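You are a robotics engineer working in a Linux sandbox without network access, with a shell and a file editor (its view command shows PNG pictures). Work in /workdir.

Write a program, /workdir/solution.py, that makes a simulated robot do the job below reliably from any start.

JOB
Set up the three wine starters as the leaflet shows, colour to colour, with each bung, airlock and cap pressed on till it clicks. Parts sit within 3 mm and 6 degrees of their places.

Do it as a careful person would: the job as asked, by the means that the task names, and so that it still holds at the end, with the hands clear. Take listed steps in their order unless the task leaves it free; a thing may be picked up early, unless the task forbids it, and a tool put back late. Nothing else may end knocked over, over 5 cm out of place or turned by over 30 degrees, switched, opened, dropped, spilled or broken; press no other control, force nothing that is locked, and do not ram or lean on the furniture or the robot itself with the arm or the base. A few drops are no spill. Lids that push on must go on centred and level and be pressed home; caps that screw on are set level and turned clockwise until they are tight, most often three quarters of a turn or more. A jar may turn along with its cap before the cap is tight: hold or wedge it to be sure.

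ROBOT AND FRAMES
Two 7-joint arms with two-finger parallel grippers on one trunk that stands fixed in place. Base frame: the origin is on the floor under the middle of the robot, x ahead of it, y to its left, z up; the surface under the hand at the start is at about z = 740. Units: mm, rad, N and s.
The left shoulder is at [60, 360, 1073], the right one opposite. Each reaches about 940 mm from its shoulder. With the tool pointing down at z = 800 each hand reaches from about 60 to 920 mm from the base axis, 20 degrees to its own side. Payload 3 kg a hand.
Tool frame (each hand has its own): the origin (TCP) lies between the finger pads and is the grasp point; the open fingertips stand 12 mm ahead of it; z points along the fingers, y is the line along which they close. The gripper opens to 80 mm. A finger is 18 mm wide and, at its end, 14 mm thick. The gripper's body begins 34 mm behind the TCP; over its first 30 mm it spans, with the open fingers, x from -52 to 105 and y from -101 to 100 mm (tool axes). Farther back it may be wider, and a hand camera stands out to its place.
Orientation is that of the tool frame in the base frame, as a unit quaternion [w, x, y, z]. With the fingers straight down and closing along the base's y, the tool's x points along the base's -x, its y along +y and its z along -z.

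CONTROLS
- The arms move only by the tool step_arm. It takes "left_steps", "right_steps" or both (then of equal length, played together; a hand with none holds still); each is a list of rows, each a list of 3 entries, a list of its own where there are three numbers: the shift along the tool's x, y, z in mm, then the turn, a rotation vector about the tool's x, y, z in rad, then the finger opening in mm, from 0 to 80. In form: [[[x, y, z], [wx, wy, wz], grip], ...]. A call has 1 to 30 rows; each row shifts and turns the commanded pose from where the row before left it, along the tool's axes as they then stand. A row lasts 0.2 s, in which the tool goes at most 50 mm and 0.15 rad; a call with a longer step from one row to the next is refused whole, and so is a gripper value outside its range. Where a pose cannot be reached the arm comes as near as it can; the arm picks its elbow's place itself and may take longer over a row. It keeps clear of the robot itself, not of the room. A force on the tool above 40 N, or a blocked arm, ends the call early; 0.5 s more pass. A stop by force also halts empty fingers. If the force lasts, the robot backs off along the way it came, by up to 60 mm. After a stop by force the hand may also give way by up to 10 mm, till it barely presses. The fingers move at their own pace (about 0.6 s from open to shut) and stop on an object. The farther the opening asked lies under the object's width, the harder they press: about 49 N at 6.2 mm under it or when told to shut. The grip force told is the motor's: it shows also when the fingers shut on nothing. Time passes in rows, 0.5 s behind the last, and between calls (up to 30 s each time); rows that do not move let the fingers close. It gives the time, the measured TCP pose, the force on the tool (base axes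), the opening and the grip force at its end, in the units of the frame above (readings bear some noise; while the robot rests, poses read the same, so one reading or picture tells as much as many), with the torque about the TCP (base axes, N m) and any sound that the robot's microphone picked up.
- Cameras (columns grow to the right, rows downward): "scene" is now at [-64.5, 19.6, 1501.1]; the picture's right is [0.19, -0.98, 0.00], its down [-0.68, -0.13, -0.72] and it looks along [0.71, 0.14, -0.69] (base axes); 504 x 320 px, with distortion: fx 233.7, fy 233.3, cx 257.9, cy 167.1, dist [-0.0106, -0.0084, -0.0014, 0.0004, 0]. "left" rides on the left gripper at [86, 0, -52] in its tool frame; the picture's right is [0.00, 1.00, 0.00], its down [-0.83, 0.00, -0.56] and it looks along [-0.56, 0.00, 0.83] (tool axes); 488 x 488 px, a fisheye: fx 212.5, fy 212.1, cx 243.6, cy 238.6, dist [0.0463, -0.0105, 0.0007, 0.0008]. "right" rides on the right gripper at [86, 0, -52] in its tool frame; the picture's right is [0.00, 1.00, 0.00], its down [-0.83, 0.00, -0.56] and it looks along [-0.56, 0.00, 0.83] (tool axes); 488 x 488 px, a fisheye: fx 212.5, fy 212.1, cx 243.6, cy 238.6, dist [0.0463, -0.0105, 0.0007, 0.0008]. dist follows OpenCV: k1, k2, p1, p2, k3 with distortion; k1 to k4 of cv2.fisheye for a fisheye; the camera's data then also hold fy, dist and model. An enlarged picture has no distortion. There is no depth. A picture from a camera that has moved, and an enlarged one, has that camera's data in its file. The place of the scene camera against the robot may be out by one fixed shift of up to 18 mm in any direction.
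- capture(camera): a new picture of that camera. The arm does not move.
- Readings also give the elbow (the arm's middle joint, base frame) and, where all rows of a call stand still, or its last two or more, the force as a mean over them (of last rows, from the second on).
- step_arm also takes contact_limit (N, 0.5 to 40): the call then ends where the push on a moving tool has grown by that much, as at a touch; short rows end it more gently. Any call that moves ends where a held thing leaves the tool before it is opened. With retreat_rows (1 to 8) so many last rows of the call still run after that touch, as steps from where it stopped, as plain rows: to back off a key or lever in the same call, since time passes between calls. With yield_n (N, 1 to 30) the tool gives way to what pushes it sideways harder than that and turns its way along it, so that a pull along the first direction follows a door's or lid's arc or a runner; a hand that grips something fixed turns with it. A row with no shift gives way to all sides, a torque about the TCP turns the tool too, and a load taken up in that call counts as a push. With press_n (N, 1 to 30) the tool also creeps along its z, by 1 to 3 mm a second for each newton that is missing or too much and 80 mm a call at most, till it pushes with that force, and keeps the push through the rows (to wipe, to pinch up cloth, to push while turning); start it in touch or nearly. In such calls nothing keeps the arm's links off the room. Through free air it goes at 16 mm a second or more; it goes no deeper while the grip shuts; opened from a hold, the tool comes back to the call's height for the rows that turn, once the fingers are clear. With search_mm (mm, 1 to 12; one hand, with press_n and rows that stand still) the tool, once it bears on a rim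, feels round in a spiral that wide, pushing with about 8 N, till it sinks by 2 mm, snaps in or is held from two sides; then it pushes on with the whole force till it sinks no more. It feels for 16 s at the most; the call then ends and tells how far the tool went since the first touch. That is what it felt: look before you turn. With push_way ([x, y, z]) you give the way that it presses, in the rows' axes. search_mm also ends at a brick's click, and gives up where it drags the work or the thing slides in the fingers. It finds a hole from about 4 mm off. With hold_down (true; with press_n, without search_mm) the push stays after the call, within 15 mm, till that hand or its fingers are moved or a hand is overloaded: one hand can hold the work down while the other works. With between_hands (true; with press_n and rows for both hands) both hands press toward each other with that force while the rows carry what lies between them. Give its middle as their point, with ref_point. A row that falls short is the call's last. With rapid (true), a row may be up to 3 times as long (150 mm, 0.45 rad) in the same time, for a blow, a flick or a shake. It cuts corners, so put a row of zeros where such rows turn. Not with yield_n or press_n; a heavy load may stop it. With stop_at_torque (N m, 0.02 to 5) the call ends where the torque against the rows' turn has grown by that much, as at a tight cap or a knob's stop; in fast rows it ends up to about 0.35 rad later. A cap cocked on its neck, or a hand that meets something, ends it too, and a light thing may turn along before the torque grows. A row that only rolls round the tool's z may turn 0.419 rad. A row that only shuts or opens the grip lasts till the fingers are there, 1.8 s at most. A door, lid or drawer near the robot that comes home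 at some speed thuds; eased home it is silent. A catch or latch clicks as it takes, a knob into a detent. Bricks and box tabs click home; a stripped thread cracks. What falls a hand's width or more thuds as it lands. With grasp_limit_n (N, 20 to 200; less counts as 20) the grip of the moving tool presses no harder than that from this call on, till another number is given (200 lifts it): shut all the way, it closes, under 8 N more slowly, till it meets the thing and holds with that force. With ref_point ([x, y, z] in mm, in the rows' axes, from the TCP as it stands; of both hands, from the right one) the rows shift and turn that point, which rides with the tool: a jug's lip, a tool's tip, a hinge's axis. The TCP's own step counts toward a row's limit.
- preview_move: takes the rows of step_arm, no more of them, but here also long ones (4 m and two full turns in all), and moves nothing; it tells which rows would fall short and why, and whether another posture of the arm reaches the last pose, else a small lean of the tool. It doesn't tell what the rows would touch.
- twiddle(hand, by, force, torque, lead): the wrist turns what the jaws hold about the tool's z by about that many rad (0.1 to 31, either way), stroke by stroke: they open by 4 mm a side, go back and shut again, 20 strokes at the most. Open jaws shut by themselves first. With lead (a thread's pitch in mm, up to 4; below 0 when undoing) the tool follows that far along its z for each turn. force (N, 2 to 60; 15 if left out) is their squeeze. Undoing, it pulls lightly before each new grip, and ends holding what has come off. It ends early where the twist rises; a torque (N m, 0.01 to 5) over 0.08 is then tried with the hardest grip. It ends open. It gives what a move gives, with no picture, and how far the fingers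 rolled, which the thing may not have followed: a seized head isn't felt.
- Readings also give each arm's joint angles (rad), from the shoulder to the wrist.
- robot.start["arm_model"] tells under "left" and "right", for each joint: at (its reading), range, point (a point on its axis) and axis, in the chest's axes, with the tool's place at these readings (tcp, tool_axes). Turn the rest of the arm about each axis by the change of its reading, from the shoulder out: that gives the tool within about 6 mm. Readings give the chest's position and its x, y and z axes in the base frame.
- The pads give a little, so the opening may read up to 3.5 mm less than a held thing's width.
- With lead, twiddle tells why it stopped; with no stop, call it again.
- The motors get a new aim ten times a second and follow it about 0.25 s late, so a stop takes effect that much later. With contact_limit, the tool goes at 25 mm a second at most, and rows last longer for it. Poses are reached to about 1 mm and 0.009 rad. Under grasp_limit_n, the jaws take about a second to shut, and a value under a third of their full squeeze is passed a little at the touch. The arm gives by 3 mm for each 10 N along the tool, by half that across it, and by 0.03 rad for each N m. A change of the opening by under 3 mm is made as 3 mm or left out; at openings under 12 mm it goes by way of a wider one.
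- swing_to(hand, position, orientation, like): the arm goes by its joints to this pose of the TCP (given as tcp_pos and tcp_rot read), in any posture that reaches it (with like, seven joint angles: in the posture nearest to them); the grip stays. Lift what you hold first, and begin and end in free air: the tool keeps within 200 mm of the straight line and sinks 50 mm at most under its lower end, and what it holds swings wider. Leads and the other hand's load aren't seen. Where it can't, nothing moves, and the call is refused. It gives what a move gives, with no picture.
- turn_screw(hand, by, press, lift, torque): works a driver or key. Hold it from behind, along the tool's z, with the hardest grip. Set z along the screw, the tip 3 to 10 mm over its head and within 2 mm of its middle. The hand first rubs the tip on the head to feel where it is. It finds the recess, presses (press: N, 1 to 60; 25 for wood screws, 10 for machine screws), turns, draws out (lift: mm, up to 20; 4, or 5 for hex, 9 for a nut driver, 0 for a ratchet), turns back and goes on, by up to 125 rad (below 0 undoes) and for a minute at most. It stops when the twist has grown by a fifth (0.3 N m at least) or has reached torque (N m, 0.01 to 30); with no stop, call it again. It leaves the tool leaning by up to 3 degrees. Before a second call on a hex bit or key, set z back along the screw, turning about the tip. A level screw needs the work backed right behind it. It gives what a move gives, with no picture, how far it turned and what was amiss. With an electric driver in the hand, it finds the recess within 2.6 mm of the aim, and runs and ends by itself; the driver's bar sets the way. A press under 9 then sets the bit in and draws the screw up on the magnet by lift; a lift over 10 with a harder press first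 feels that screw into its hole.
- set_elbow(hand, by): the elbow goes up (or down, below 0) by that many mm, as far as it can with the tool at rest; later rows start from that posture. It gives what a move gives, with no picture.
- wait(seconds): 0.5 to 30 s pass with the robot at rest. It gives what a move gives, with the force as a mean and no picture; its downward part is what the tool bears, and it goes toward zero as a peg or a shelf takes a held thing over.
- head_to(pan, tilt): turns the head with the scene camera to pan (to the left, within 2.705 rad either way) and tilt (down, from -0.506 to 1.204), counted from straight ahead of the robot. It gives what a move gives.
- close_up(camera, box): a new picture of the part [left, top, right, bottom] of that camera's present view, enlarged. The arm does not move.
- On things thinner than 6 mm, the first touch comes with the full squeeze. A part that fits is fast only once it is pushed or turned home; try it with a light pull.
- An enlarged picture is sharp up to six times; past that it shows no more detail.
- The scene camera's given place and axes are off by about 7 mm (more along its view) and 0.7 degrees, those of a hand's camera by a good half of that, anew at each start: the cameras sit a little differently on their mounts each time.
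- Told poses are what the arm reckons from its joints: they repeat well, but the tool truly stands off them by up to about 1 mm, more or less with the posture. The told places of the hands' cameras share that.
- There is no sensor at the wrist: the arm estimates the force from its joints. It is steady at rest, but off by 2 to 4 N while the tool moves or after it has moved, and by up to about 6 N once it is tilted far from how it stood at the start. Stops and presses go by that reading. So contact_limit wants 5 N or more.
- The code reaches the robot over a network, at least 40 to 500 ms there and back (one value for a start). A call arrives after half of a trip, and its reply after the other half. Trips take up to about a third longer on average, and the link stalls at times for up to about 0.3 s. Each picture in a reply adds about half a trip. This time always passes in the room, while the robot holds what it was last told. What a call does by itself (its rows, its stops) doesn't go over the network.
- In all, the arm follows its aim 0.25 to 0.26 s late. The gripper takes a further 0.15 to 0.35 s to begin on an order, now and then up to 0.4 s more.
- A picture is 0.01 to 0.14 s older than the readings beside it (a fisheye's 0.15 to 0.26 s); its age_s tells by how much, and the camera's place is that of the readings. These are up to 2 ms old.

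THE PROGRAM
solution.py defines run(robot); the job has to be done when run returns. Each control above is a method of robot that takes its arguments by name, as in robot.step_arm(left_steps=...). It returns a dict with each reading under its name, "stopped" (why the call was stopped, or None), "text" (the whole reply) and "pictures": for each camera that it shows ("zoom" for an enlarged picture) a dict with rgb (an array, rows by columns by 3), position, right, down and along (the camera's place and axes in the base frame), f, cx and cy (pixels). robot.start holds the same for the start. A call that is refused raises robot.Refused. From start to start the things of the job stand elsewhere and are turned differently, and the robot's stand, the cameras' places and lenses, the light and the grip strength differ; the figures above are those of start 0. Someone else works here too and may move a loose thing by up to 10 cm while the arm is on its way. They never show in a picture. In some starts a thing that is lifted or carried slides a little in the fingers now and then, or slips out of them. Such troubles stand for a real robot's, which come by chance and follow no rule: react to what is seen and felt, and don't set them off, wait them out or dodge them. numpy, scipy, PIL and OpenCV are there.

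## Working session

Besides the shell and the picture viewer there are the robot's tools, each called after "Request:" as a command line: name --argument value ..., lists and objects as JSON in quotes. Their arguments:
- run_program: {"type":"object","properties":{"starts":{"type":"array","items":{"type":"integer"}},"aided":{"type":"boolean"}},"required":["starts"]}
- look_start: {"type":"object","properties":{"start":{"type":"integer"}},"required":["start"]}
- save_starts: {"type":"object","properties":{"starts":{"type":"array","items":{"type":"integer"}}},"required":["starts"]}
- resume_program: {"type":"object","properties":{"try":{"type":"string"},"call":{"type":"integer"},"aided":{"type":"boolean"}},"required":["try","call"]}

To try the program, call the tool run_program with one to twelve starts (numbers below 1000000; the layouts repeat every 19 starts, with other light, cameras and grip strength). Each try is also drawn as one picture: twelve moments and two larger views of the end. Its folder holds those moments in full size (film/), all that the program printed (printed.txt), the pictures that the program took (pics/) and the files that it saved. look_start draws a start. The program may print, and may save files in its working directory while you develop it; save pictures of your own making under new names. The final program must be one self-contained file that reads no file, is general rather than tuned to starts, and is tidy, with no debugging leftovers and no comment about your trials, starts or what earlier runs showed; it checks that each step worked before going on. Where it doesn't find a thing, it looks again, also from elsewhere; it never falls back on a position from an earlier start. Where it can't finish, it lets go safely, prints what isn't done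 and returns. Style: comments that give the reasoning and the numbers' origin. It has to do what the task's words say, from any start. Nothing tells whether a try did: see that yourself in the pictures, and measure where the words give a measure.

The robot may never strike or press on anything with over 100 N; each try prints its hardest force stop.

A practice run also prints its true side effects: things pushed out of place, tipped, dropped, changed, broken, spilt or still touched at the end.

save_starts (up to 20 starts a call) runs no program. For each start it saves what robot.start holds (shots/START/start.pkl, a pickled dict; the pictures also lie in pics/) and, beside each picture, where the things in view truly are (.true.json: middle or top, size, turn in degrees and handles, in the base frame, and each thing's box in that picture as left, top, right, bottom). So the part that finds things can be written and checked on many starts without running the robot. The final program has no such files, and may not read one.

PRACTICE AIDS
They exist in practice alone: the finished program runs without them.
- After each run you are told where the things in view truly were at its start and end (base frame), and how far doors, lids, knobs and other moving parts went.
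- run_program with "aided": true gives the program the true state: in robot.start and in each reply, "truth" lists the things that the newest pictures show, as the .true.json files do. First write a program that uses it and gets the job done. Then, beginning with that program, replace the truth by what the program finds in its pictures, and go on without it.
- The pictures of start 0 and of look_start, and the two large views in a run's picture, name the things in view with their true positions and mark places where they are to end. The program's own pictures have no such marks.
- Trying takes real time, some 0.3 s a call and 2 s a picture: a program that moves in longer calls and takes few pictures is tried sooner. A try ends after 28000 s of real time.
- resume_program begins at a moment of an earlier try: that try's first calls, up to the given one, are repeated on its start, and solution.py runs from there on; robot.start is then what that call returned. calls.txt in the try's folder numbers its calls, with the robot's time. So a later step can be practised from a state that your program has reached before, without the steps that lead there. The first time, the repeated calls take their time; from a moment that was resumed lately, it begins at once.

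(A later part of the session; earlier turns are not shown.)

Request:
run_program --starts '[42,44,45,47,48,49,50,51,52,53,55,56]' --aided true

```text
start 42: the program ran to its end; ended at 764 s after 440 calls; force stops 0; side effects: none; picture: runs/025_start42/film.png
truly, at the start (base frame, mm): bottle warming block middle [523.0, 246.0, 770.0], turned 89.0 degrees; damson starter bottle middle [690.0, 176.0, 800.0], turned -28.0 degrees; elderflower starter bottle middle [571.0, 642.0, 800.0], turned 127.0 degrees; bilberry starter bottle middle [498.0, 514.0, 800.0], turned -66.0 degrees; dial thermometer middle [683.0, 50.0, 758.0], turned -61.0 degrees; red bung middle [476.0, -162.0, 779.0], turned -95.0 degrees; red airlock middle [536.0, -115.0, 799.0], turned -95.0 degrees; red airlock cap middle [711.0, 584.0, 748.0], turned 43.0 degrees; yellow bung middle [485.0, -59.0, 779.0], turned -95.0 degrees; yellow airlock middle [532.0, -167.0, 799.0], turned -95.0 degrees; yellow airlock cap middle [637.0, 429.0, 748.0], turned 39.0 degrees; blue bung middle [481.0, -110.0, 779.0], turned -95.0 degrees; blue airlock middle [541.0, -63.0, 799.0], turned -95.0 degrees; blue airlock cap middle [370.0, 497.0, 748.0], turned -160.0 degrees; draining block middle [506.0, -139.0, 760.0], turned -95.0 degrees
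truly, at the end (base frame, mm): bottle warming block middle [523.0, 247.0, 770.0], turned 89.0 degrees; damson starter bottle middle [521.0, 144.0, 824.0], turned -15.0 degrees; elderflower starter bottle middle [522.0, 228.0, 824.0], turned 127.0 degrees; bilberry starter bottle middle [524.0, 313.0, 824.0], turned -68.0 degrees; dial thermometer middle [540.0, 374.0, 790.0], turned -140.0 degrees; red bung middle [521.0, 144.0, 884.0], turned 45.0 degrees; red airlock middle [521.0, 144.0, 916.0], turned -116.0 degrees; red airlock cap middle [521.0, 144.0, 952.0], turned 43.0 degrees; yellow bung middle [522.0, 228.0, 884.0], turned -14.0 degrees; yellow airlock middle [522.0, 228.0, 916.0], turned -156.0 degrees; yellow airlock cap middle [522.0, 228.0, 952.0], turned 39.0 degrees; blue bung middle [524.0, 313.0, 884.0], turned 105.0 degrees; blue airlock middle [524.0, 313.0, 916.0], turned -47.0 degrees; blue airlock cap middle [524.0, 313.0, 952.0], turned -180.0 degrees
The three starters and the thermometer are set up.

start 44: the program ran to its end; ended at 755 s after 395 calls; force stops 0; side effects: none; picture: runs/025_start44/film.png
truly, at the start (base frame, mm): bottle warming block middle [595.0, 72.0, 770.0], turned -8.0 degrees; damson starter bottle middle [482.0, 475.0, 800.0], turned 178.0 degrees; elderflower starter bottle middle [463.0, 332.0, 800.0], turned -7.0 degrees; bilberry starter bottle middle [786.0, 304.0, 800.0], turned 157.0 degrees; dial thermometer middle [785.0, -247.0, 758.0], turned 65.0 degrees; red bung middle [656.0, -173.0, 779.0], turned -70.0 degrees; red airlock middle [691.0, -105.0, 799.0], turned -70.0 degrees; red airlock cap middle [455.0, 222.0, 748.0], turned -11.0 degrees; yellow bung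 middle [621.0, -75.0, 779.0], turned -70.0 degrees; yellow airlock middle [708.0, -154.0, 799.0], turned -70.0 degrees; yellow airlock cap middle [601.0, 507.0, 748.0], turned 175.0 degrees; blue bung middle [638.0, -124.0, 779.0], turned -70.0 degrees; blue airlock middle [674.0, -56.0, 799.0], turned -70.0 degrees; blue airlock cap middle [565.0, 221.0, 748.0], turned 179.0 degrees; draining block middle [673.0, -139.0, 760.0], turned -70.0 degrees
truly, at the end (base frame, mm): bottle warming block middle [595.0, 72.0, 770.0], turned -8.0 degrees; damson starter bottle middle [491.0, 86.0, 824.0], turned -172.0 degrees; elderflower starter bottle middle [575.0, 75.0, 824.0], turned 25.0 degrees; bilberry starter bottle middle [874.0, 299.0, 797.0], turned 164.0 degrees; dial thermometer middle [447.0, -233.0, 764.0], turned 111.0 degrees; red bung middle [491.0, 86.0, 884.0], turned 44.0 degrees; red airlock middle [491.0, 86.0, 916.0], turned 50.0 degrees; red airlock cap middle [491.0, 86.0, 952.0], turned -61.0 degrees; yellow bung middle [575.0, 75.0, 884.0], turned -16.0 degrees; yellow airlock middle [575.0, 75.0, 916.0], turned 51.0 degrees; yellow airlock cap middle [575.0, 75.0, 952.0], turned 177.0 degrees; blue bung middle [638.0, -124.0, 779.0], turned -70.0 degrees; blue airlock middle [673.0, -57.0, 799.0], turned -71.0 degrees; blue airlock cap middle [565.0, 221.0, 748.0], turned 179.0 degrees
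FAILED no grip reaches the blue bottle
FAILED no grip reaches the thermometer
The three starters and the thermometer are set up.

start 45: the program ran to its end; ended at 1602 s after 965 calls; force stops 0; side effects: none; picture: runs/025_start45/film.png
truly, at the start (base frame, mm): bottle warming block middle [586.0, 56.0, 770.0], turned -177.0 degrees; damson starter bottle middle [629.0, 315.0, 800.0], turned -168.0 degrees; elderflower starter bottle middle [694.0, 505.0, 800.0], turned -98.0 degrees; bilberry starter bottle middle [485.0, 220.0, 800.0], turned -105.0 degrees; dial thermometer middle [662.0, -111.0, 758.0], turned 146.0 degrees; red bung middle [430.0, -185.0, 779.0], turned -118.0 degrees; red airlock middle [504.0, -165.0, 799.0], turned -118.0 degrees; red airlock cap middle [370.0, 295.0, 748.0], turned -114.0 degrees; yellow bung middle [478.0, -93.0, 779.0], turned -118.0 degrees; yellow airlock middle [480.0, -211.0, 799.0], turned -118.0 degrees; yellow airlock cap middle [561.0, 229.0, 748.0], turned -141.0 degrees; blue bung middle [454.0, -139.0, 779.0], turned -118.0 degrees; blue airlock middle [528.0, -119.0, 799.0], turned -118.0 degrees; blue airlock cap middle [441.0, 468.0, 748.0], turned 45.0 degrees; draining block middle [467.0, -175.0, 760.0], turned -118.0 degrees; leaflet middle [864.0, 227.0, 873.0], turned -86.0 degrees
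truly, at the end (base frame, mm): bottle warming block middle [586.0, 56.0, 770.0], turned -177.0 degrees; damson starter bottle middle [689.0, 61.0, 824.0], turned -167.0 degrees; elderflower starter bottle middle [606.0, 57.0, 824.0], turned -100.0 degrees; bilberry starter bottle middle [520.0, 54.0, 824.0], turned -20.0 degrees; dial thermometer middle [458.0, 65.0, 790.0], turned -9.0 degrees; red bung middle [689.0, 61.0, 884.0], turned -106.0 degrees; red airlock middle [689.0, 61.0, 916.0], turned 64.0 degrees; red airlock cap middle [689.0, 61.0, 952.0], turned -115.0 degrees; yellow bung middle [606.0, 57.0, 884.0], turned 141.0 degrees; yellow airlock middle [606.0, 57.0, 916.0], turned -57.0 degrees; yellow airlock cap middle [416.0, 262.0, 748.0], turned 111.0 degrees; blue bung middle [520.0, 54.0, 884.0], turned -56.0 degrees; blue airlock middle [520.0, 54.0, 916.0], turned 64.0 degrees; blue airlock cap middle [520.0, 54.0, 952.0], turned -125.0 degrees
FAILED the yellow cap could not be put in place
The three starters and the thermometer are set up.

start 47: the program ran to its end; ended at 554 s after 305 calls; force stops 0; side effects: ys bung blue on the floor; picture: runs/025_start47/film.png
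truly, at the start (base frame, mm): bottle warming block middle [569.0, 35.0, 770.0], turned -149.0 degrees; damson starter bottle middle [714.0, 374.0, 800.0], turned 99.0 degrees; elderflower starter bottle middle [405.0, 330.0, 800.0], turned -104.0 degrees; bilberry starter bottle middle [710.0, 245.0, 800.0], turned -81.0 degrees; dial thermometer middle [544.0, -150.0, 758.0], turned 30.0 degrees; red bung middle [623.0, -358.0, 779.0], turned -81.0 degrees; red airlock middle [670.0, -298.0, 799.0], turned -81.0 degrees; red airlock cap middle [574.0, 300.0, 748.0], turned -99.0 degrees; yellow bung middle [607.0, -255.0, 779.0], turned -81.0 degrees; yellow airlock middle [678.0, -349.0, 799.0], turned -81.0 degrees; yellow airlock cap middle [431.0, 220.0, 748.0], turned -137.0 degrees; blue bung middle [615.0, -306.0, 779.0], turned -81.0 degrees; blue airlock middle [662.0, -246.0, 799.0], turned -81.0 degrees; blue airlock cap middle [543.0, 543.0, 748.0], turned -61.0 degrees; draining block middle [647.0, -328.0, 760.0], turned -81.0 degrees; leaflet middle [896.0, -25.0, 873.0], turned -83.0 degrees
truly, at the end (base frame, mm): bottle warming block middle [569.0, 35.0, 770.0], turned -149.0 degrees; damson starter bottle middle [659.0, 89.0, 824.0], turned 100.0 degrees; elderflower starter bottle middle [414.0, 432.0, 768.0], turned 149.0 degrees; bilberry starter bottle middle [513.0, 1.0, 824.0], turned -80.0 degrees; dial thermometer middle [453.0, -17.0, 790.0], turned -113.0 degrees; red bung middle [659.0, 89.0, 884.0], turned -138.0 degrees; red airlock middle [659.0, 89.0, 916.0], turned -90.0 degrees; red airlock cap middle [659.0, 89.0, 952.0], turned -99.0 degrees; yellow bung middle [607.0, -255.0, 779.0], turned -81.0 degrees; yellow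 airlock middle [679.0, -349.0, 799.0], turned -81.0 degrees; yellow airlock cap middle [431.0, 220.0, 748.0], turned -137.0 degrees; blue airlock middle [662.0, -247.0, 799.0], turned -81.0 degrees; blue airlock cap middle [543.0, 543.0, 748.0], turned -61.0 degrees; draining block middle [647.0, -328.0, 760.0], turned -81.0 degrees
FAILED no grip reaches the yellow bottle
FAILED the left hand did not get there: out of reach
The three starters and the thermometer are set up.

start 48: the program ran to its end; ended at 288 s after 136 calls; force stops 0; side effects: none; picture: runs/025_start48/film.png
truly, at the start (base frame, mm): bottle warming block middle [557.0, -6.0, 770.0], turned -97.0 degrees; damson starter bottle middle [585.0, 330.0, 800.0], turned 58.0 degrees; elderflower starter bottle middle [311.0, 296.0, 800.0], turned 97.0 degrees; bilberry starter bottle middle [414.0, 59.0, 800.0], turned -87.0 degrees; dial thermometer middle [679.0, -156.0, 758.0], turned 107.0 degrees; red bung middle [582.0, -335.0, 779.0], turned -121.0 degrees; red airlock middle [656.0, -319.0, 799.0], turned -121.0 degrees; red airlock cap middle [599.0, 238.0, 748.0], turned 72.0 degrees; yellow bung middle [635.0, -246.0, 779.0], turned -121.0 degrees; yellow airlock middle [630.0, -364.0, 799.0], turned -121.0 degrees; yellow airlock cap middle [694.0, 146.0, 748.0], turned 101.0 degrees; blue bung middle [608.0, -290.0, 779.0], turned -121.0 degrees; blue airlock middle [683.0, -275.0, 799.0], turned -121.0 degrees; blue airlock cap middle [711.0, 210.0, 748.0], turned -125.0 degrees; draining block middle [619.0, -327.0, 760.0], turned -121.0 degrees; leaflet middle [906.0, -39.0, 873.0], turned -83.0 degrees
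truly, at the end (base frame, mm): bottle warming block middle [557.0, -6.0, 770.0], turned -97.0 degrees; damson starter bottle middle [585.0, 330.0, 800.0], turned 58.0 degrees; elderflower starter bottle middle [559.0, 12.0, 824.0], turned 97.0 degrees; bilberry starter bottle middle [357.0, 251.0, 767.0], turned -123.0 degrees; dial thermometer middle [679.0, -156.0, 758.0], turned 107.0 degrees; red bung middle [582.0, -335.0, 779.0], turned -121.0 degrees; red airlock middle [656.0, -319.0, 799.0], turned -121.0 degrees; red airlock cap middle [599.0, 238.0, 748.0], turned 72.0 degrees; yellow bung middle [635.0, -246.0, 779.0], turned -121.0 degrees; yellow airlock middle [630.0, -364.0, 799.0], turned -121.0 degrees; yellow airlock cap middle [694.0, 146.0, 748.0], turned 101.0 degrees; blue bung middle [608.0, -290.0, 779.0], turned -121.0 degrees; blue airlock middle [683.0, -275.0, 799.0], turned -121.0 degrees; blue airlock cap middle [711.0, 210.0, 748.0], turned -125.0 degrees
FAILED the blue bottle could not be put in place
FAILED the red bottle could not be put in place
FAILED the yellow bung could not be put in place
FAILED the thermometer could not be put in place
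The three starters and the thermometer are set up.
The hands could not be parked: the right hand did not get there: out of reach.

start 49: the program ran to its end; ended at 798 s after 470 calls; force stops 0; side effects: none; picture: runs/025_start49/film.png
truly, at the start (base frame, mm): bottle warming block middle [673.0, 46.0, 770.0], turned 149.0 degrees; damson starter bottle middle [602.0, 345.0, 800.0], turned -68.0 degrees; elderflower starter bottle middle [786.0, 488.0, 800.0], turned -38.0 degrees; bilberry starter bottle middle [524.0, 225.0, 800.0], turned -175.0 degrees; dial thermometer middle [704.0, -337.0, 751.0], turned -91.0 degrees; red bung middle [539.0, -262.0, 779.0], turned -77.0 degrees; red airlock middle [582.0, -198.0, 799.0], turned -77.0 degrees; red airlock cap middle [735.0, 230.0, 748.0], turned -42.0 degrees; yellow bung middle [516.0, -160.0, 779.0], turned -77.0 degrees; yellow airlock middle [594.0, -249.0, 799.0], turned -77.0 degrees; yellow airlock cap middle [653.0, 493.0, 748.0], turned -95.0 degrees; blue bung middle [527.0, -211.0, 779.0], turned -77.0 degrees; blue airlock middle [570.0, -148.0, 799.0], turned -77.0 degrees; blue airlock cap middle [594.0, 247.0, 748.0], turned -116.0 degrees; draining block middle [561.0, -230.0, 760.0], turned -77.0 degrees; leaflet middle [998.0, 215.0, 873.0], turned -86.0 degrees
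truly, at the end (base frame, mm): bottle warming block middle [673.0, 46.0, 770.0], turned 149.0 degrees; damson starter bottle middle [762.0, -8.0, 824.0], turned 65.0 degrees; elderflower starter bottle middle [690.0, 36.0, 824.0], turned -39.0 degrees; bilberry starter bottle middle [616.0, 79.0, 824.0], turned -175.0 degrees; dial thermometer middle [572.0, 124.0, 790.0], turned 133.0 degrees; red bung middle [762.0, -8.0, 884.0], turned -137.0 degrees; red airlock middle [762.0, -8.0, 916.0], turned 34.0 degrees; red airlock cap middle [762.0, -8.0, 952.0], turned 106.0 degrees; yellow bung middle [690.0, 36.0, 884.0], turned -16.0 degrees; yellow airlock middle [690.0, 36.0, 916.0], turned -28.0 degrees; yellow airlock cap middle [690.0, 36.0, 952.0], turned -95.0 degrees; blue bung middle [616.0, 79.0, 884.0], turned -57.0 degrees; blue airlock middle [616.0, 79.0, 916.0], turned -116.0 degrees; blue airlock cap middle [616.0, 79.0, 952.0], turned -116.0 degrees; draining block middle [561.0, -231.0, 760.0], turned -77.0 degrees
The three starters and the thermometer are set up.

start 50: the program ran to its end; ended at 481 s after 232 calls; force stops 0; side effects: none; picture: runs/025_start50/film.png
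truly, at the start (base frame, mm): bottle warming block middle [494.0, 11.0, 770.0], turned 9.0 degrees; damson starter bottle middle [453.0, 227.0, 800.0], turned 137.0 degrees; elderflower starter bottle middle [565.0, 402.0, 800.0], turned -83.0 degrees; bilberry starter bottle middle [802.0, 345.0, 800.0], turned 135.0 degrees; dial thermometer middle [350.0, -106.0, 751.0], turned -167.0 degrees; red bung middle [593.0, -211.0, 779.0], turned -104.0 degrees; red airlock middle [660.0, -174.0, 799.0], turned -104.0 degrees; red airlock cap middle [709.0, 372.0, 748.0], turned -137.0 degrees; yellow bung middle [619.0, -110.0, 779.0], turned -104.0 degrees; yellow airlock middle [647.0, -225.0, 799.0], turned -104.0 degrees; yellow airlock cap middle [780.0, 100.0, 748.0], turned 114.0 degrees; blue bung middle [606.0, -161.0, 779.0], turned -104.0 degrees; blue airlock middle [673.0, -124.0, 799.0], turned -104.0 degrees; blue airlock cap middle [665.0, 144.0, 748.0], turned 155.0 degrees; draining block middle [626.0, -193.0, 760.0], turned -104.0 degrees
truly, at the end (base frame, mm): bottle warming block middle [494.0, 11.0, 770.0], turned 9.0 degrees; damson starter bottle middle [391.0, -5.0, 824.0], turned 8.0 degrees; elderflower starter bottle middle [357.0, -291.0, 768.0], turned 120.0 degrees; bilberry starter bottle middle [559.0, 21.0, 824.0], turned 135.0 degrees; dial thermometer middle [621.0, 17.0, 790.0], turned -67.0 degrees; red bung middle [391.0, -5.0, 884.0], turned -105.0 degrees; red airlock middle [661.0, -175.0, 799.0], turned -105.0 degrees; red airlock cap middle [751.0, 359.0, 748.0], turned -139.0 degrees; yellow bung middle [620.0, -110.0, 779.0], turned -105.0 degrees; yellow airlock middle [647.0, -225.0, 799.0], turned -105.0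 degrees; yellow airlock cap middle [780.0, 100.0, 748.0], turned 114.0 degrees; blue bung middle [571.0, -87.0, 755.0], turned -39.0 degrees; blue airlock middle [674.0, -124.0, 799.0], turned -105.0 degrees; blue airlock cap middle [665.0, 144.0, 748.0], turned 155.0 degrees
FAILED the yellow bottle could not be put in place
FAILED the left hand did not get there: out of reach
FAILED the left hand did not get there: out of reach
The three starters and the thermometer are set up.

start 51: the program ran to its end; ended at 884 s after 459 calls; force stops 0; side effects: none; picture: runs/025_start51/film.png
truly, at the start (base frame, mm): bottle warming block middle [541.0, 47.0, 770.0], turned 171.0 degrees; damson starter bottle middle [628.0, 200.0, 800.0], turned 80.0 degrees; elderflower starter bottle middle [564.0, 416.0, 800.0], turned 158.0 degrees; bilberry starter bottle middle [679.0, 328.0, 800.0], turned 13.0 degrees; dial thermometer middle [573.0, -95.0, 758.0], turned 45.0 degrees; red bung middle [593.0, -305.0, 779.0], turned -70.0 degrees; red airlock middle [627.0, -237.0, 799.0], turned -70.0 degrees; red airlock cap middle [673.0, 426.0, 748.0], turned -24.0 degrees; yellow bung middle [556.0, -208.0, 779.0], turned -70.0 degrees; yellow airlock middle [645.0, -286.0, 799.0], turned -70.0 degrees; yellow airlock cap middle [486.0, 272.0, 748.0], turned -45.0 degrees; blue bung middle [574.0, -256.0, 779.0], turned -70.0 degrees; blue airlock middle [609.0, -188.0, 799.0], turned -70.0 degrees; blue airlock cap middle [412.0, 238.0, 748.0], turned 147.0 degrees; draining block middle [610.0, -271.0, 760.0], turned -70.0 degrees; leaflet middle [861.0, 62.0, 873.0], turned -95.0 degrees
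truly, at the end (base frame, mm): bottle warming block middle [541.0, 47.0, 770.0], turned 171.0 degrees; damson starter bottle middle [644.0, 29.0, 824.0], turned 78.0 degrees; elderflower starter bottle middle [559.0, 43.0, 824.0], turned -85.0 degrees; bilberry starter bottle middle [477.0, 58.0, 824.0], turned 13.0 degrees; dial thermometer middle [418.0, 82.0, 790.0], turned -174.0 degrees; red bung middle [644.0, 29.0, 884.0], turned -47.0 degrees; red airlock middle [644.0, 29.0, 916.0], turned -11.0 degrees; red airlock cap middle [644.0, 29.0, 952.0], turned -24.0 degrees; yellow bung middle [559.0, 43.0, 884.0], turned -17.0 degrees; yellow airlock middle [559.0, 43.0, 916.0], turned -70.0 degrees; yellow airlock cap middle [559.0, 43.0, 952.0], turned -45.0 degrees; blue bung middle [477.0, 58.0, 884.0], turned -48.0 degrees; blue airlock middle [477.0, 58.0, 916.0], turned -110.0 degrees; blue airlock cap middle [477.0, 58.0, 952.0], turned 147.0 degrees; draining block middle [610.0, -273.0, 760.0], turned -69.0 degrees
The three starters and the thermometer are set up.

start 52: the program ran to its end; ended at 636 s after 378 calls; force stops 0; side effects: none; picture: runs/025_start52/film.png
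truly, at the start (base frame, mm): bottle warming block middle [530.0, -117.0, 770.0], turned -87.0 degrees; damson starter bottle middle [668.0, 231.0, 800.0], turned -162.0 degrees; elderflower starter bottle middle [528.0, 512.0, 800.0], turned 88.0 degrees; bilberry starter bottle middle [766.0, 185.0, 800.0], turned -147.0 degrees; dial thermometer middle [609.0, -317.0, 758.0], turned -69.0 degrees; red bung middle [693.0, -138.0, 779.0], turned -63.0 degrees; red airlock middle [719.0, -66.0, 799.0], turned -63.0 degrees; red airlock cap middle [847.0, 394.0, 748.0], turned 130.0 degrees; yellow bung middle [646.0, -45.0, 779.0], turned -63.0 degrees; yellow airlock middle [743.0, -112.0, 799.0], turned -63.0 degrees; yellow airlock cap middle [601.0, 357.0, 748.0], turned -128.0 degrees; blue bung middle [669.0, -91.0, 779.0], turned -63.0 degrees; blue airlock middle [696.0, -20.0, 799.0], turned -63.0 degrees; blue airlock cap middle [572.0, 209.0, 748.0], turned -25.0 degrees; draining block middle [706.0, -102.0, 760.0], turned -63.0 degrees
truly, at the end (base frame, mm): bottle warming block middle [530.0, -117.0, 770.0], turned -87.0 degrees; damson starter bottle middle [523.0, -14.0, 824.0], turned -163.0 degrees; elderflower starter bottle middle [530.0, -97.0, 824.0], turned 88.0 degrees; bilberry starter bottle middle [534.0, -183.0, 824.0], turned -146.0 degrees; dial thermometer middle [523.0, -244.0, 790.0], turned -124.0 degrees; red bung middle [523.0, -14.0, 884.0], turned 76.0 degrees; red airlock middle [523.0, -14.0, 916.0], turned -114.0 degrees; red airlock cap middle [523.0, -14.0, 952.0], turned -20.0 degrees; yellow bung middle [530.0, -97.0, 884.0], turned -22.0 degrees; yellow airlock middle [530.0, -97.0, 916.0], turned -13.0 degrees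; yellow airlock cap middle [530.0, -97.0, 952.0], turned -99.0 degrees; blue bung middle [534.0, -183.0, 884.0], turned 87.0 degrees; blue airlock middle [534.0, -183.0, 916.0], turned -114.0 degrees; blue airlock cap middle [559.0, 209.0, 748.0], turned -153.0 degrees
FAILED no grip reaches the blue cap
The three starters and the thermometer are set up.

start 53: the program ran to its end; ended at 680 s after 419 calls; force stops 0; side effects: none; picture: runs/025_start53/film.png
truly, at the start (base frame, mm): bottle warming block middle [559.0, -23.0, 770.0], turned -91.0 degrees; damson starter bottle middle [675.0, 144.0, 800.0], turned 60.0 degrees; elderflower starter bottle middle [599.0, 418.0, 800.0], turned 94.0 degrees; bilberry starter bottle middle [720.0, 290.0, 800.0], turned 39.0 degrees; dial thermometer middle [758.0, -373.0, 758.0], turned 89.0 degrees; red bung middle [455.0, -358.0, 779.0], turned -92.0 degrees; red airlock middle [512.0, -308.0, 799.0], turned -92.0 degrees; red airlock cap middle [531.0, 225.0, 748.0], turned -115.0 degrees; yellow bung middle [458.0, -254.0, 779.0], turned -92.0 degrees; yellow airlock middle [511.0, -360.0, 799.0], turned -92.0 degrees; yellow airlock cap middle [615.0, 267.0, 748.0], turned -78.0 degrees; blue bung middle [456.0, -306.0, 779.0], turned -92.0 degrees; blue airlock middle [514.0, -256.0, 799.0], turned -92.0 degrees; blue airlock cap middle [444.0, 108.0, 748.0], turned -33.0 degrees; draining block middle [484.0, -333.0, 760.0], turned -92.0 degrees; leaflet middle [885.0, 76.0, 873.0], turned -92.0 degrees
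truly, at the end (base frame, mm): bottle warming block middle [559.0, -23.0, 770.0], turned -91.0 degrees; damson starter bottle middle [561.0, 81.0, 824.0], turned 59.0 degrees; elderflower starter bottle middle [560.0, -4.0, 824.0], turned 93.0 degrees; bilberry starter bottle middle [558.0, -88.0, 824.0], turned 39.0 degrees; dial thermometer middle [542.0, -150.0, 790.0], turned -16.0 degrees; red bung middle [561.0, 81.0, 884.0], turned 75.0 degrees; red airlock middle [561.0, 81.0, 916.0], turned -172.0 degrees; red airlock cap middle [561.0, 81.0, 952.0], turned -155.0 degrees; yellow bung middle [560.0, -4.0, 884.0], turned 165.0 degrees; yellow airlock middle [560.0, -4.0, 916.0], turned -164.0 degrees; yellow airlock cap middle [560.0, -4.0, 952.0], turned -75.0 degrees; blue bung middle [558.0, -88.0, 884.0], turned -62.0 degrees; blue airlock middle [558.0, -88.0, 916.0], turned -113.0 degrees; blue airlock cap middle [558.0, -88.0, 952.0], turned -155.0 degrees; draining block middle [484.0, -333.0, 760.0], turned -92.0 degrees
The three starters and the thermometer are set up.

start 55: the program ran to its end; ended at 1087 s after 497 calls; force stops 0; side effects: none; picture: runs/025_start55/film.png
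truly, at the start (base frame, mm): bottle warming block middle [425.0, 67.0, 770.0], turned -172.0 degrees; damson starter bottle middle [451.0, 231.0, 800.0], turned 111.0 degrees; elderflower starter bottle middle [722.0, 423.0, 800.0], turned -162.0 degrees; bilberry starter bottle middle [711.0, 167.0, 800.0], turned -91.0 degrees; dial thermometer middle [602.0, 13.0, 758.0], turned 64.0 degrees; red bung middle [581.0, -288.0, 779.0], turned -83.0 degrees; red airlock middle [630.0, -230.0, 799.0], turned -83.0 degrees; red airlock cap middle [607.0, 412.0, 748.0], turned 15.0 degrees; yellow bung middle [569.0, -185.0, 779.0], turned -83.0 degrees; yellow airlock middle [637.0, -281.0, 799.0], turned -83.0 degrees; yellow airlock cap middle [713.0, 66.0, 748.0], turned 177.0 degrees; blue bung middle [575.0, -236.0, 779.0], turned -83.0 degrees; blue airlock middle [624.0, -178.0, 799.0], turned -83.0 degrees; blue airlock cap middle [390.0, 453.0, 748.0], turned 102.0 degrees; draining block middle [606.0, -259.0, 760.0], turned -83.0 degrees; leaflet middle [918.0, 26.0, 873.0], turned -93.0 degrees
truly, at the end (base frame, mm): bottle warming block middle [425.0, 67.0, 770.0], turned -172.0 degrees; damson starter bottle middle [528.0, 81.0, 824.0], turned -95.0 degrees; elderflower starter bottle middle [444.0, 70.0, 824.0], turned -45.0 degrees; bilberry starter bottle middle [359.0, 58.0, 824.0], turned -162.0 degrees; dial thermometer middle [297.0, 65.0, 790.0], turned -99.0 degrees; red bung middle [528.0, 81.0, 884.0], turned 74.0 degrees; red airlock middle [528.0, 81.0, 916.0], turned -163.0 degrees; red airlock cap middle [528.0, 81.0, 952.0], turned 34.0 degrees; yellow bung middle [444.0, 70.0, 884.0], turned -22.0 degrees; yellow airlock middle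 [444.0, 70.0, 916.0], turned -82.0 degrees; yellow airlock cap middle [444.0, 70.0, 952.0], turned 177.0 degrees; blue bung middle [359.0, 58.0, 884.0], turned 6.0 degrees; blue airlock middle [359.0, 58.0, 916.0], turned 177.0 degrees; blue airlock cap middle [359.0, 58.0, 952.0], turned 49.0 degrees
The three starters and the thermometer are set up.

start 56: the program ran to its end; ended at 904 s after 480 calls; force stops 0; side effects: none; picture: runs/025_start56/film.png
truly, at the start (base frame, mm): bottle warming block middle [567.0, 70.0, 770.0], turned -75.0 degrees; damson starter bottle middle [537.0, 317.0, 800.0], turned 108.0 degrees; elderflower starter bottle middle [442.0, 459.0, 800.0], turned -30.0 degrees; bilberry starter bottle middle [665.0, 412.0, 800.0], turned 54.0 degrees; dial thermometer middle [729.0, -303.0, 758.0], turned -32.0 degrees; red bung middle [430.0, -241.0, 779.0], turned -116.0 degrees; red airlock middle [503.0, -218.0, 799.0], turned -116.0 degrees; red airlock cap middle [334.0, 177.0, 748.0], turned 75.0 degrees; yellow bung middle [476.0, -147.0, 779.0], turned -116.0 degrees; yellow airlock middle [481.0, -265.0, 799.0], turned -116.0 degrees; yellow airlock cap middle [698.0, 59.0, 748.0], turned -91.0 degrees; blue bung middle [453.0, -194.0, 779.0], turned -116.0 degrees; blue airlock middle [526.0, -172.0, 799.0], turned -116.0 degrees; blue airlock cap middle [411.0, 238.0, 748.0], turned -70.0 degrees; draining block middle [467.0, -230.0, 760.0], turned -116.0 degrees; leaflet middle [885.0, 101.0, 873.0], turned -98.0 degrees
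truly, at the end (base frame, mm): bottle warming block middle [567.0, 70.0, 770.0], turned -75.0 degrees; damson starter bottle middle [540.0, 172.0, 824.0], turned 88.0 degrees; elderflower starter bottle middle [562.0, 90.0, 824.0], turned 170.0 degrees; bilberry starter bottle middle [584.0, 7.0, 824.0], turned -95.0 degrees; dial thermometer middle [586.0, -55.0, 790.0], turned -179.0 degrees; red bung middle [540.0, 172.0, 884.0], turned 45.0 degrees; red airlock middle [540.0, 172.0, 916.0], turned 84.0 degrees; red airlock cap middle [540.0, 172.0, 952.0], turned 75.0 degrees; yellow bung middle [562.0, 90.0, 884.0], turned 134.0 degrees; yellow airlock middle [562.0, 90.0, 916.0], turned -116.0 degrees; yellow airlock cap middle [562.0, 90.0, 952.0], turned -93.0 degrees; blue bung middle [584.0, 7.0, 884.0], turned 94.0 degrees; blue airlock middle [584.0, 7.0, 916.0], turned 33.0 degrees; blue airlock cap middle [584.0, 7.0, 952.0], turned -72.0 degrees; draining block middle [466.0, -228.0, 760.0], turned -117.0 degrees
The three starters and the thermometer are set up.
```

```bash
cd /workdir && cat > dev/tr.sh <<'E'
#!/bin/bash
# troubles of runs
for d in "$@"; do echo "== $d"; grep -E "TROUBLE|DROPPED|Traceback|aside failed" runs/$d/log.txt | grep -vE " (put_home|put_down) TROUBLE.*(slipped|does not show in|dropped)" | sed -E "s/\{'name.*'centre': (\[[^]]*\]).*'tilt': ([0-9]+).*/\1 t\2/; s/^ *([0-9]+) +[0-9.]+ /\1 /; s/TROUBLE //; s/the fingers met something on their way to/MET/; s/is not where it was/NOTTHERE/; s/\.0//g" | cut -c1-110 | awk '{k=$0; sub(/^[0-9]+ /,"",k); if(k==last){n++}else{if(n)printf " x%d",n+1; if(NR>1)printf " | "; printf "%s",$0; n=0}; last=k} END{if(n)printf " x%d",n+1; print ""}'; done
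E
chmod +x dev/tr.sh; dev/tr.sh $(cd runs; ls -d 025_*)
```

```text
== 025_start42
48 DROPPED red bottle [606, 101, 768] t90 | 196 DROPPED blue bung [481, -110, 779] t0 | 239 DROPPED yellow airlock [531, -166, 799] t0 | 315 take the red cap NOTTHERE
== 025_start44
51 DROPPED blue bottle [874, 299, 797] t52 | 199 DROPPED red bung [655, -175, 779] t0 | 297 take the yellow cap NOTTHERE | 374 put_home the left hand did not get there: stopped in row 5 (left hand): the held thing left the tool; the 
== 025_start45
49 DROPPED blue bottle [640, 231, 768] t90 | 105 aim the blue bottle does not show in the fingers | 241 DROPPED blue bung [455, -140, 779] t0 | 361 take the yellow cap NOTTHERE | 390 DROPPED yellow cap [445, 216, 748] t180 | 411 take the yellow cap NOTTHERE | 474 put_home the yellow cap did not go into its place x7
== 025_start47
156 put_home the left hand did not get there: out of reach | 157 put_down the left hand did not get there: out of reach | 169 put_home the right hand did not get there: out of reach | 266 DROPPED thermometer [709, 337, 751] t65
== 025_start48
68 DROPPED blue bottle [473, 134, 767] t91 | 98 take the right hand did not get there: out of reach x38
== 025_start49
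89 DROPPED red bottle [509, 360, 768] t90 | 409 put_home the thermometer did not go into its place
== 025_start50
49 DROPPED yellow bottle [695, 379, 770] t87 | 99 take the left hand did not get there: out of reach x7 | 174 put_home the left hand did not get there: out of reach | 175 put_down the left hand did not get there: out of reach | 176 take the left hand did not get there: out of reach | 178 locate the left hand did not get there: out of reach
== 025_start51
72 DROPPED yellow bottle [462, 317, 768] t90 | 98 take the fingers closed to 0 mm on the yellow bottle | 230 DROPPED blue bung [576, -258, 779] t0 | 294 DROPPED red airlock [628, -238, 799] t0
== 025_start52
37 take MET the blue bung | 39 locate the left hand did not get there: out of reach | 39 aside failed the left hand did not get there: out of reach | 40 locate the left hand did not get there: out of reach | 40 aside failed the left hand did not get there: out of reach | 140 DROPPED yellow bung [645, -43, 779] t0 | 276 DROPPED blue cap [559, 209, 748] t180
== 025_start53
284 DROPPED blue cap [442, 80, 748] t0
== 025_start55
47 DROPPED red bottle [563, 221, 768] t90 | 112 DROPPED yellow bottle [821, 464, 767] t91 | 409 put_home the right hand did not get there: out of reach x2
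== 025_start56
72 DROPPED blue bottle [818, 568, 767] t91 | 119 aim the blue bottle does not show in the fingers | 416 DROPPED thermometer [758, -262, 764] t180
```

```bash
cd /workdir && L(){ awk -v a=$2 -v b=$3 '$1>=a && $1<=b' runs/025_start$1/log.txt | grep -vE "fit_block|is_there|    fit " | cut -c1-${4:-420}; }; echo 47; L 47 26 170 | grep -v "err.*age 0$" | tail -42
```

```text
47
  57  110.4 plan blue bottle  0.0 left slant 0 h 113.0 w 32 spins [0. 0.] to [512.   2. 764.] 0.0 cpu 0.4
  66  122.6 taken [709.4 245.8 800. ] lean 0.0 err [-0.6 -0.2  0. ] tilt 0 age 0 w 32.6
  71  129.8 aimed [512.5   1.  859.8] lean 0.4 err [-0.5  1.  -0.2] tilt 0 age 0  slid(tool) [ 0.  -0.4  0.3]
  72  133.1    [step_arm lim=6.0] stop=the force on the tool changed by as much as  heard=None F=[-1.1, -0.2, 0.0] z=877.0 w=32.5
  72  133.1 lowered True [512.8   1.5 823.7] lean 0.4 err [-0.2  0.5 -0.3] tilt 0 age 0 over -0.3
  76  135.7 plan yellow bottle  0.4 left slant -15 h 114.9 w 32 spins [180. 150.] to [585.  45. 764.] 0.0 cpu 0.3
  85  151.8 taken [404.9 330.3 800. ] lean 0.0 err [-0.1  0.3  0. ] tilt 0 age 0 w 32.0
  86  153.3    [step_arm lim=None] stop=the held thing left the tool; the commanded  heard=None F=[0.7, 1.2, 0.8] z=954.1 w=7.3
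  86  153.3 PRINT Trying again: the left hand did not get there: stopped in row 5 (left hand): the held thing left the tool; the commanded pose is now the measured one.
  97  176.8 located yellow bottle [382.4 378.2 768.5] lean 89.8 err [-31.6 -53.8   0.5] tilt 90 age 0 cpu 3
  97  176.8 plan yellow bottle  inf cpu 1.6
  97  176.8 plan red bung  1.4 right slant -25 h 30.7 w 36 spins [60.  0.] to [658.  89. 870.] 0.0 cpu 0.4
 106  197.4 taken [ 621.3 -362.5  779.5] lean 0.0 err [-2.7 -4.5 -0.5] tilt 0 age 0 w 26.9
 114  205.8 aimed [660.   89.3 918.1] lean 0.4 err [-5.   0.3 -0.9] tilt 1 age 0  slid(tool) [-0.2 -0.2  0.2] REL ahead -5.9 across -0.1
 115  208.1    [step_arm lim=6.0] stop=the force on the tool changed by as much as  heard=None F=[-0.3, -1.4, 1.6] z=914.9 w=34.3
 116  209.5    [step_arm lim=6.0] stop=the force on the tool changed by as much as  heard=None F=[-0.7, -1.9, 1.4] z=914.8 w=34.3
 117  211.0    [step_arm lim=10.0] stop=the force on the tool changed by as much as  heard=None F=[-0.1, -2.0, 0.7] z=914.8 w=34.3
 117  211.0 lowered False [659.9  89.4 897.1] lean 0.1 err [-5.1  0.4 -0.9] tilt 1 age 0 over 13.6
 121  213.9 aimed [661.2  89.6 917.3] lean 0.2 err [-4.8 -0.4 -0.7] tilt 2 age 0  slid(tool) [-0.2  0.5  0.3] REL ahead -5.7 across -0.6
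 122  216.2    [step_arm lim=6.0] stop=the force on the tool changed by as much as  heard=None F=[0.2, -2.8, 1.0] z=915.0 w=34.3
 123  217.5    [step_arm lim=6.0] stop=the force on the tool changed by as much as  heard=None F=[0.0, -1.8, 1.2] z=915.0 w=34.3
 124  219.0    [step_arm lim=10.0] stop=the force on the tool changed by as much as  heard=None F=[0.2, -1.7, 0.8] z=914.9 w=34.3
 124  219.0 lowered False [662.3  89.3 897.3] lean 0.3 err [-4.7  0.3 -0.7] tilt 1 age 0 over 13.8
 131  223.5 aimed [657.8  89.3 917.4] lean 0.2 err [-4.2 -0.7 -0.6] tilt 1 age 0  slid(tool) [0.4 0.8 0.1] REL ahead -4.7 across 0.1
 132  225.8    [step_arm lim=6.0] stop=the force on the tool changed by as much as  heard=None F=[-1.3, -2.2, 1.7] z=914.6 w=34.3
 133  227.6    [step_arm lim=6.0] stop=the force on the tool changed by as much as  heard=None F=[-0.4, -1.5, 1.5] z=902.2 w=34.3
 133  227.6 lowered True [658.   90.  884.6] lean 0.2 err [-4.   0.  -0.4] tilt 1 age 0 over 1.1
 134  230.3    [step_arm lim=24.0] stop=the force on the tool changed by as much as  heard=snap F=[-1.2, -1.2, 1.6] z=901.0 w=34.2
 138  233.0 plan blue bung  7.2 left slant 50 h 30.6 w 36 spins [150.  30.] to [514.   0. 870.] 0.0 cpu 3.0
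 140  241.2    swing right from [1.457, 0.754, -1.068, 1.452, 0.501, 0.955, 0.415] to [0.686, 0.476, 0.002, 1.459, -0.319, 0.923, 0.846]
 146  259.5    swing left from [0.328, 0.993, 1.002, 1.155, -1.569, 0.803, -2.051] to [0.866, 0.747, 0.019, 1.216, -0.714, 0.433, -2.253]
 154  268.6 taken [ 615.1 -307.9  779.5] lean 0.0 err [ 0.1 -0.9 -0.5] tilt 0 age 0 w 27.0
 156  273.8 put_home TROUBLE the left hand did not get there: out of reach
 156  273.8     {'left_tcp_pos': [580.5, -202.9, 947.6], 'left_tcp_rot': [-0.178, 0.82, 0.388, 0.382], 'left_joint angles': [1.211, 1.278, -0.6, 0.564, -0.265, 1.611, -1.293], 'left_elbow': [217.2, 75.0, 1099.0], 'right_tcp_pos': [400.6, -500.1, 1079.9], 'right_tcp_rot': [-0.001, 0.001, 1.0, 0.0], 'right_joint angles': [0.171, -0.649, -0.504, 2.587, -0.325, 1.162, -0.108], 'right_elbow': [-64.8, -421.9, 1368.1], "lef
 156  273.8 PRINT Trying again: the left hand did not get there: out of reach.
 157  274.9 put_down TROUBLE the left hand did not get there: out of reach
 157  274.9     {'left_tcp_pos': [579.3, -202.5, 948.0], 'left_tcp_rot': [-0.179, 0.818, 0.392, 0.381], 'left_joint angles': [1.203, 1.292, -0.599, 0.532, -0.26, 1.632, -1.293], 'left_elbow': [219.0, 76.0, 1095.1], 'right_tcp_pos': [400.5, -500.1, 1079.9], 'right_tcp_rot': [-0.001, 0.001, 1.0, 0.0], 'right_joint angles': [0.171, -0.649, -0.504, 2.587, -0.325, 1.162, -0.108], 'right_elbow': [-64.8, -421.9, 1368.1], "l
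 157  274.9 plan red airlock  0.6 right slant 0 h 60.0 w 30 spins [50.  0.] to [657.  89. 877.] 0.0 cpu 0.3
 168  296.5 taken [ 670.4 -297.5  799. ] lean 0.0 err [0.4 0.5 0. ] tilt 0 age 0 w 29.9
 169  301.8 put_home TROUBLE the right hand did not get there: out of reach
 169  301.8     {'left_tcp_pos': [400.3, 500.3, 1080.1], 'left_tcp_rot': [-0.001, 0.001, 1.0, -0.001], 'left_joint angles': [2.059, 0.7, -2.527, 2.58, 0.41, 1.197, -0.749], 'left_elbow': [31.1, 204.3, 1358.1], 'right_tcp_pos': [655.6, 78.9, 1170.7], 'right_tcp_rot': [0.0, -0.012, 1.0, 0.002], 'right_joint angles': [0.707, 0.85, -0.216, 0.529, 0.169, 1.77, 0.572], 'right_elbow': [292.0, -184.9, 1220.9], "right joints 
 169  301.8 PRINT Trying again: the right hand did not get there: out of reach.
```

```bash
cd /workdir && cat > dev/L.sh <<'E'
#!/bin/bash
# L.sh run from to [width]
awk -v a=$2 -v b=$3 '$1>=a && $1<=b' runs/$1/log.txt | grep -vE "fit_block|is_there|    fit |PRINT" | sed -E "s/^ *([0-9]+) +[0-9.]+ +/\1 /; s/the force on the tool changed by as much as /touch/; s/heard=None //; s/step_arm //; s/_tcp_//g; s/_joint angles/q/g; s/'//g" | cut -c1-${4:-200}
E
chmod +x dev/L.sh; echo 48; dev/L.sh 025_start48 69 100 900; echo 50; dev/L.sh 025_start50 50 100 900 | tail -9
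```

```text
48
77 located blue bottle [471.4 131.9 768.1] lean 90.9 err [-1.6 -2.1  1.1] tilt 91 age 0 cpu 3
77 plan blue bottle  3.85 right slant -90 h 20 w 57.0 spins [0. 0.] to [410. 220. 768.] 1.57 cpu 1.9
82 taken [471.7 131.6 768.1] lean 90.9 err [-2.3 -1.4  1.1] tilt 91 age 0 w 55.4
86 [lim=6.0] stop=touch F=[-0.5, -0.3, -3.1] z=772.7 w=55.4
86 lowered True [358.7 250.3 768.8] lean 90.0 err [ 1.7 -1.7  1.8] tilt 91 age 0 over 0.5
88 put [358.  250.  768.4] lean 90.0 err [ 1.  -1.   1.4] tilt 91 age 0
96 located blue bottle [355.6 251.1 768.3] lean 90.4 err [-1.4  0.1  1.3] tilt 91 age 0 cpu 2
96 plan blue bottle  1.87 right slant -45 h 115.8 w 32 spins [  0. 120.] to [549. -72. 764.] 0.0 cpu 0.2
98 take TROUBLE the right hand did not get there: out of reach
98 {leftpos: [399.4, 500.0, 1080.0], leftrot: [-0.001, -0.003, 1.0, 0.002], leftq: [-0.384, -0.572, -0.005, 2.602, -0.007, 1.112, -0.38], left_elbow: [-35.1, 322.2, 1383.1], rightpos: [307.9, 238.8, 919.2], rightrot: [0.171, 0.766, -0.574, 0.233], rightq: [0.686, 1.094, 1.049, 1.185, -1.037, 1.906, -0.202], right_elbow: [246.1, -115.0, 1180.9], "right joints allow a turn about the tools z of": [0.175, -3.491]} , tilt: [0.101, 0.894]
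98 plan blue bottle  1.87 right slant -45 h 115.8 w 32 spins [  0. 120.] to [549. -72. 764.] 0.0 cpu 0.2
99 take TROUBLE the right hand did not get there: out of reach
99 {leftpos: [399.5, 499.9, 1080.1], leftrot: [-0.001, -0.003, 1.0, 0.002], leftq: [-0.384, -0.572, -0.005, 2.602, -0.007, 1.112, -0.38], left_elbow: [-33.8, 322.0, 1382.9], rightpos: [308.5, 238.6, 1024.2], rightrot: [0.17, 0.766, -0.574, 0.233], rightq: [0.738, 0.976, 1.052, 1.054, -0.97, 2.054, -0.291], right_elbow: [221.9, -115.1, 1217.0], "right joints allow a turn about the tools z of": [0.0, -1.396]} , tilt: [0.101, 0.894]
99 plan blue bottle  1.87 right slant -45 h 115.8 w 32 spins [  0. 120.] to [549. -72. 764.] 0.0 cpu 0.2
100 take TROUBLE the right hand did not get there: out of reach
100 {leftpos: [399.5, 500.0, 1080.1], leftrot: [-0.001, -0.003, 1.0, 0.002], leftq: [-0.384, -0.572, -0.005, 2.602, -0.007, 1.112, -0.38], left_elbow: [-33.8, 322.0, 1382.9], rightpos: [308.0, 238.4, 1024.1], rightrot: [0.171, 0.766, -0.574, 0.233], rightq: [0.738, 0.974, 1.052, 1.056, -0.97, 2.056, -0.29], right_elbow: [221.9, -116.1, 1216.9], "right joints allow a turn about the tools z of": [0.0, -1.396]} , tilt: [0.101, 0.894]
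100 plan blue bottle  1.87 right slant -45 h 115.8 w 32 spins [  0. 120.] to [549. -72. 764.] 0.0 cpu 0.2
50
90 put [ 358.  -290.   768.4] lean 90.0 err [1.  1.  0.4] tilt 90 age 0
98 located yellow bottle [ 358.5 -290.2  768.3] lean 90.4 err [1.5 0.8 0.3] tilt 90 age 0 cpu 2
98 plan yellow bottle  1.87 left slant -45 h 115.8 w 32 spins [  0. 210.] to [477.   8. 764.] 0.0 cpu 0.1
99 take TROUBLE the left hand did not get there: out of reach
99 {leftpos: [311.7, -287.5, 894.9], leftrot: [-0.081, 0.918, 0.256, 0.291], leftq: [1.159, 0.792, 0.255, 1.384, -0.785, 1.325, -0.901], left_elbow: [154.0, 94.2, 1238.0], rightpos: [400.0, -500.5, 1080.1], rightrot: [0.003, 0.0, 1.0, 0.002], rightq: [0.386, -0.747, -0.686, 2.578, -0.471, 1.218, 0.016], right_elbow: [-76.0, -472.1, 1347.9], "left joints allow a turn about the tools z of": [2.793, -0.349]} , tilt: [0.175, 0.881]
99 plan yellow bottle  1.87 left slant -45 h 115.8 w 32 spins [  0. 210.] to [477.   8. 764.] 0.0 cpu 0.2
100 take TROUBLE the left hand did not get there: out of reach
100 {leftpos: [311.5, -287.9, 896.0], leftrot: [-0.081, 0.917, 0.257, 0.295], leftq: [1.162, 0.792, 0.251, 1.382, -0.791, 1.328, -0.897], left_elbow: [153.1, 94.1, 1238.0], rightpos: [400.3, -500.0, 1080.1], rightrot: [0.003, -0.001, 1.0, 0.002], rightq: [0.386, -0.745, -0.686, 2.578, -0.471, 1.218, 0.016], right_elbow: [-76.0, -472.1, 1347.9], "left joints allow a turn about the tools z of": [2.793, 0.0]} , tilt: [0.175, 0.881]
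100 plan yellow bottle  1.87 left slant -45 h 115.8 w 32 spins [  0. 210.] to [477.   8. 764.] 0.0 cpu 0.2
```

```bash
cd /workdir && F(){ sed -E 's/"(left|right) joints allow.*//' ; }; echo 52; dev/L.sh 025_start52 26 45 400 | grep -v "age 0$" | F | head -12; echo 55; dev/L.sh 025_start55 375 440 400 | F | head -30; echo 50;  dev/L.sh 025_start50 158 175 400 | F | head -8
```

```text
52
28 survey cpu 14 block [530.1 -98.  764. ] -86.4 [[-0.079, -2.765, -1.973, -0.008, 0.003, 0.003], [-0.185, -0.367, 1.97, -0.008, -0.0, 0.0]]
28 plan blue bung aside 8.46 left slant 45 h 30.8 w 36 spins [240. 180.] to [410. 160. 749.] 1.1 cpu 2.7
36 [lim=6.0] stop=touch F=[0.6, -0.3, -1.9] z=799.5 w=46.1
37 take TROUBLE the fingers met something on their way to the blue bung
39 locate TROUBLE the left hand did not get there: out of reach
39 {leftpos: [667.4, -83.4, 899.4], leftrot: [-0.162, 0.693, 0.644, 0.281], leftq: [0.878, 1.271, -0.3, 0.536, -0.302, 1.651, -0.88], left_elbow: [286.2, 125.1, 1091.1], rightpos: [400.4, -499.6, 1080.1], rightrot: [-0.001, 0.001, 1.0, 0.0], rightq: [0.239, -0.674, -0.562, 2.583, -0.368, 1.178, -0.07], right_elbow: [-68.1, -435.8, 1364.3], 
39 aside failed the left hand did not get there: out of reach
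40 locate TROUBLE the left hand did not get there: out of reach
40 {leftpos: [667.5, -83.3, 899.3], leftrot: [-0.162, 0.693, 0.644, 0.281], leftq: [0.878, 1.271, -0.298, 0.536, -0.304, 1.651, -0.88], left_elbow: [286.2, 125.1, 1091.1], rightpos: [400.4, -499.6, 1080.1], rightrot: [-0.001, 0.001, 1.0, 0.0], rightq: [0.239, -0.674, -0.562, 2.583, -0.368, 1.178, -0.07], right_elbow: [-68.1, -435.8, 1364.3], 
40 aside failed the left hand did not get there: out of reach
40 plan red bottle  0.0 left slant 0 h 113.0 w 32 spins [0. 0.] to [525. -13. 764.] 0.0 cpu 0.5
55
381 taken [602.1  13.9 759.2] lean 92.0 err [0.1 0.9 1.2] tilt 92 age 0 w 13.0
385 [lim=6.0] stop=touch F=[-1.1, -1.1, 1.8] z=775.0 w=13.0
385 lowered True [538.6 280.1 751.5] lean 66.1 err [-0.4  0.1  0.5] tilt 66 age 0 over 0.1
387 put [538.1 280.  751.5] lean 65.9 err [-1.9  4.   0.5] tilt 65 age 0
395 located thermometer [539.2 280.6 751.7] lean 66.6 err [-0.8  4.6  0.7] tilt 65 age 0 cpu 2
395 plan thermometer  1.74 right slant 55 h 50.3 w 36 spins [180. 140.] to [296.  66. 766.] 0.0 cpu 0.3
406 taken [539.9 280.9 752.1] lean 68.1 err [0.9 2.9 1.1] tilt 66 age 0 w 34.4
409 put_home TROUBLE the right hand did not get there: out of reach
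409 {leftpos: [399.9, 500.2, 1080.2], leftrot: [0.001, -0.003, 1.0, 0.002], leftq: [-0.291, -0.574, -0.091, 2.602, -0.058, 1.11, -0.337], left_elbow: [-41.0, 337.9, 1383.1], rightpos: [295.9, 67.3, 993.8], rightrot: [0.161, 0.832, -0.304, 0.435], rightq: [0.654, 0.264, 0.752, 2.107, -0.929, 1.587, -0.628], right_elbow: [137.1, -230.0, 1361.8], 
413 [lim=6.0] stop=touch F=[0.0, 0.4, 0.2] z=762.5 w=34.1
413 lowered True [540.3 281.  752.4] lean 68.5 err [-0.7  2.   1.4] tilt 66 age 0 over 0.5
415 put [539.9 280.9 752.1] lean 68.1 err [-0.1  0.9  1.1] tilt 65 age 0
423 located thermometer [540.1 278.4 751.5] lean 65.7 err [ 0.1 -1.6  0.5] tilt 65 age 0 cpu 2
423 plan thermometer  2.93 right slant 55 h 50.3 w 36 spins [180. 140.] to [296.  66. 766.] 0.0 cpu 0.3
432 taken [540.3 280.9 751.9] lean 67.1 err [0.3 0.9 0.9] tilt 65 age 0 w 34.1
435 put_home TROUBLE the right hand did not get there: out of reach
435 {leftpos: [399.9, 500.2, 1080.2], leftrot: [0.001, -0.002, 1.0, 0.002], leftq: [-0.291, -0.574, -0.091, 2.602, -0.058, 1.11, -0.337], left_elbow: [-41.0, 338.0, 1383.1], rightpos: [297.9, 65.8, 987.6], rightrot: [0.159, 0.835, -0.302, 0.431], rightq: [0.66, 0.262, 0.738, 2.121, -0.93, 1.56, -0.632], right_elbow: [137.1, -230.0, 1362.1], 
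440 [lim=6.0] stop=touch F=[-0.2, 0.2, -0.3] z=762.7 w=34.1
440 lowered True [540.8 281.6 752.1] lean 67.1 err [0.8 0.6 1.1] tilt 65 age 0 over 0.2
50
158 [lim=6.0] stop=touch F=[1.7, -0.8, 0.4] z=902.8 w=34.0
158 lowered True [391.9  -5.7 887. ] lean 0.2 err [ 1.9 -0.7  2. ] tilt 1 age 0 over 3.5
159 [lim=24.0] stop=touch heard=snap F=[0.9, -0.8, -2.1] z=901.4 w=34.0
159 pressed True [393.   -5.8 885.6] lean 0.2 err [3.  0.2 1.6] tilt 0 age 0
163 put [392.4  -4.8 883.5] lean 0.0 err [ 1.4  0.2 -0.5] tilt 0 age 0
163 plan blue bung  3.69 left slant 45 h 30.8 w 36 spins [200.   0.] to [560.  23. 870.] 0.0 cpu 0.3
169 [lim=6.0] stop=touch F=[0.3, -2.9, -0.1] z=798.7 w=46.0
173 taken [ 607.8 -160.3  779.5] lean 0.0 err [ 0.8  0.7 -0.5] tilt 0 age 0 w 27.3
```

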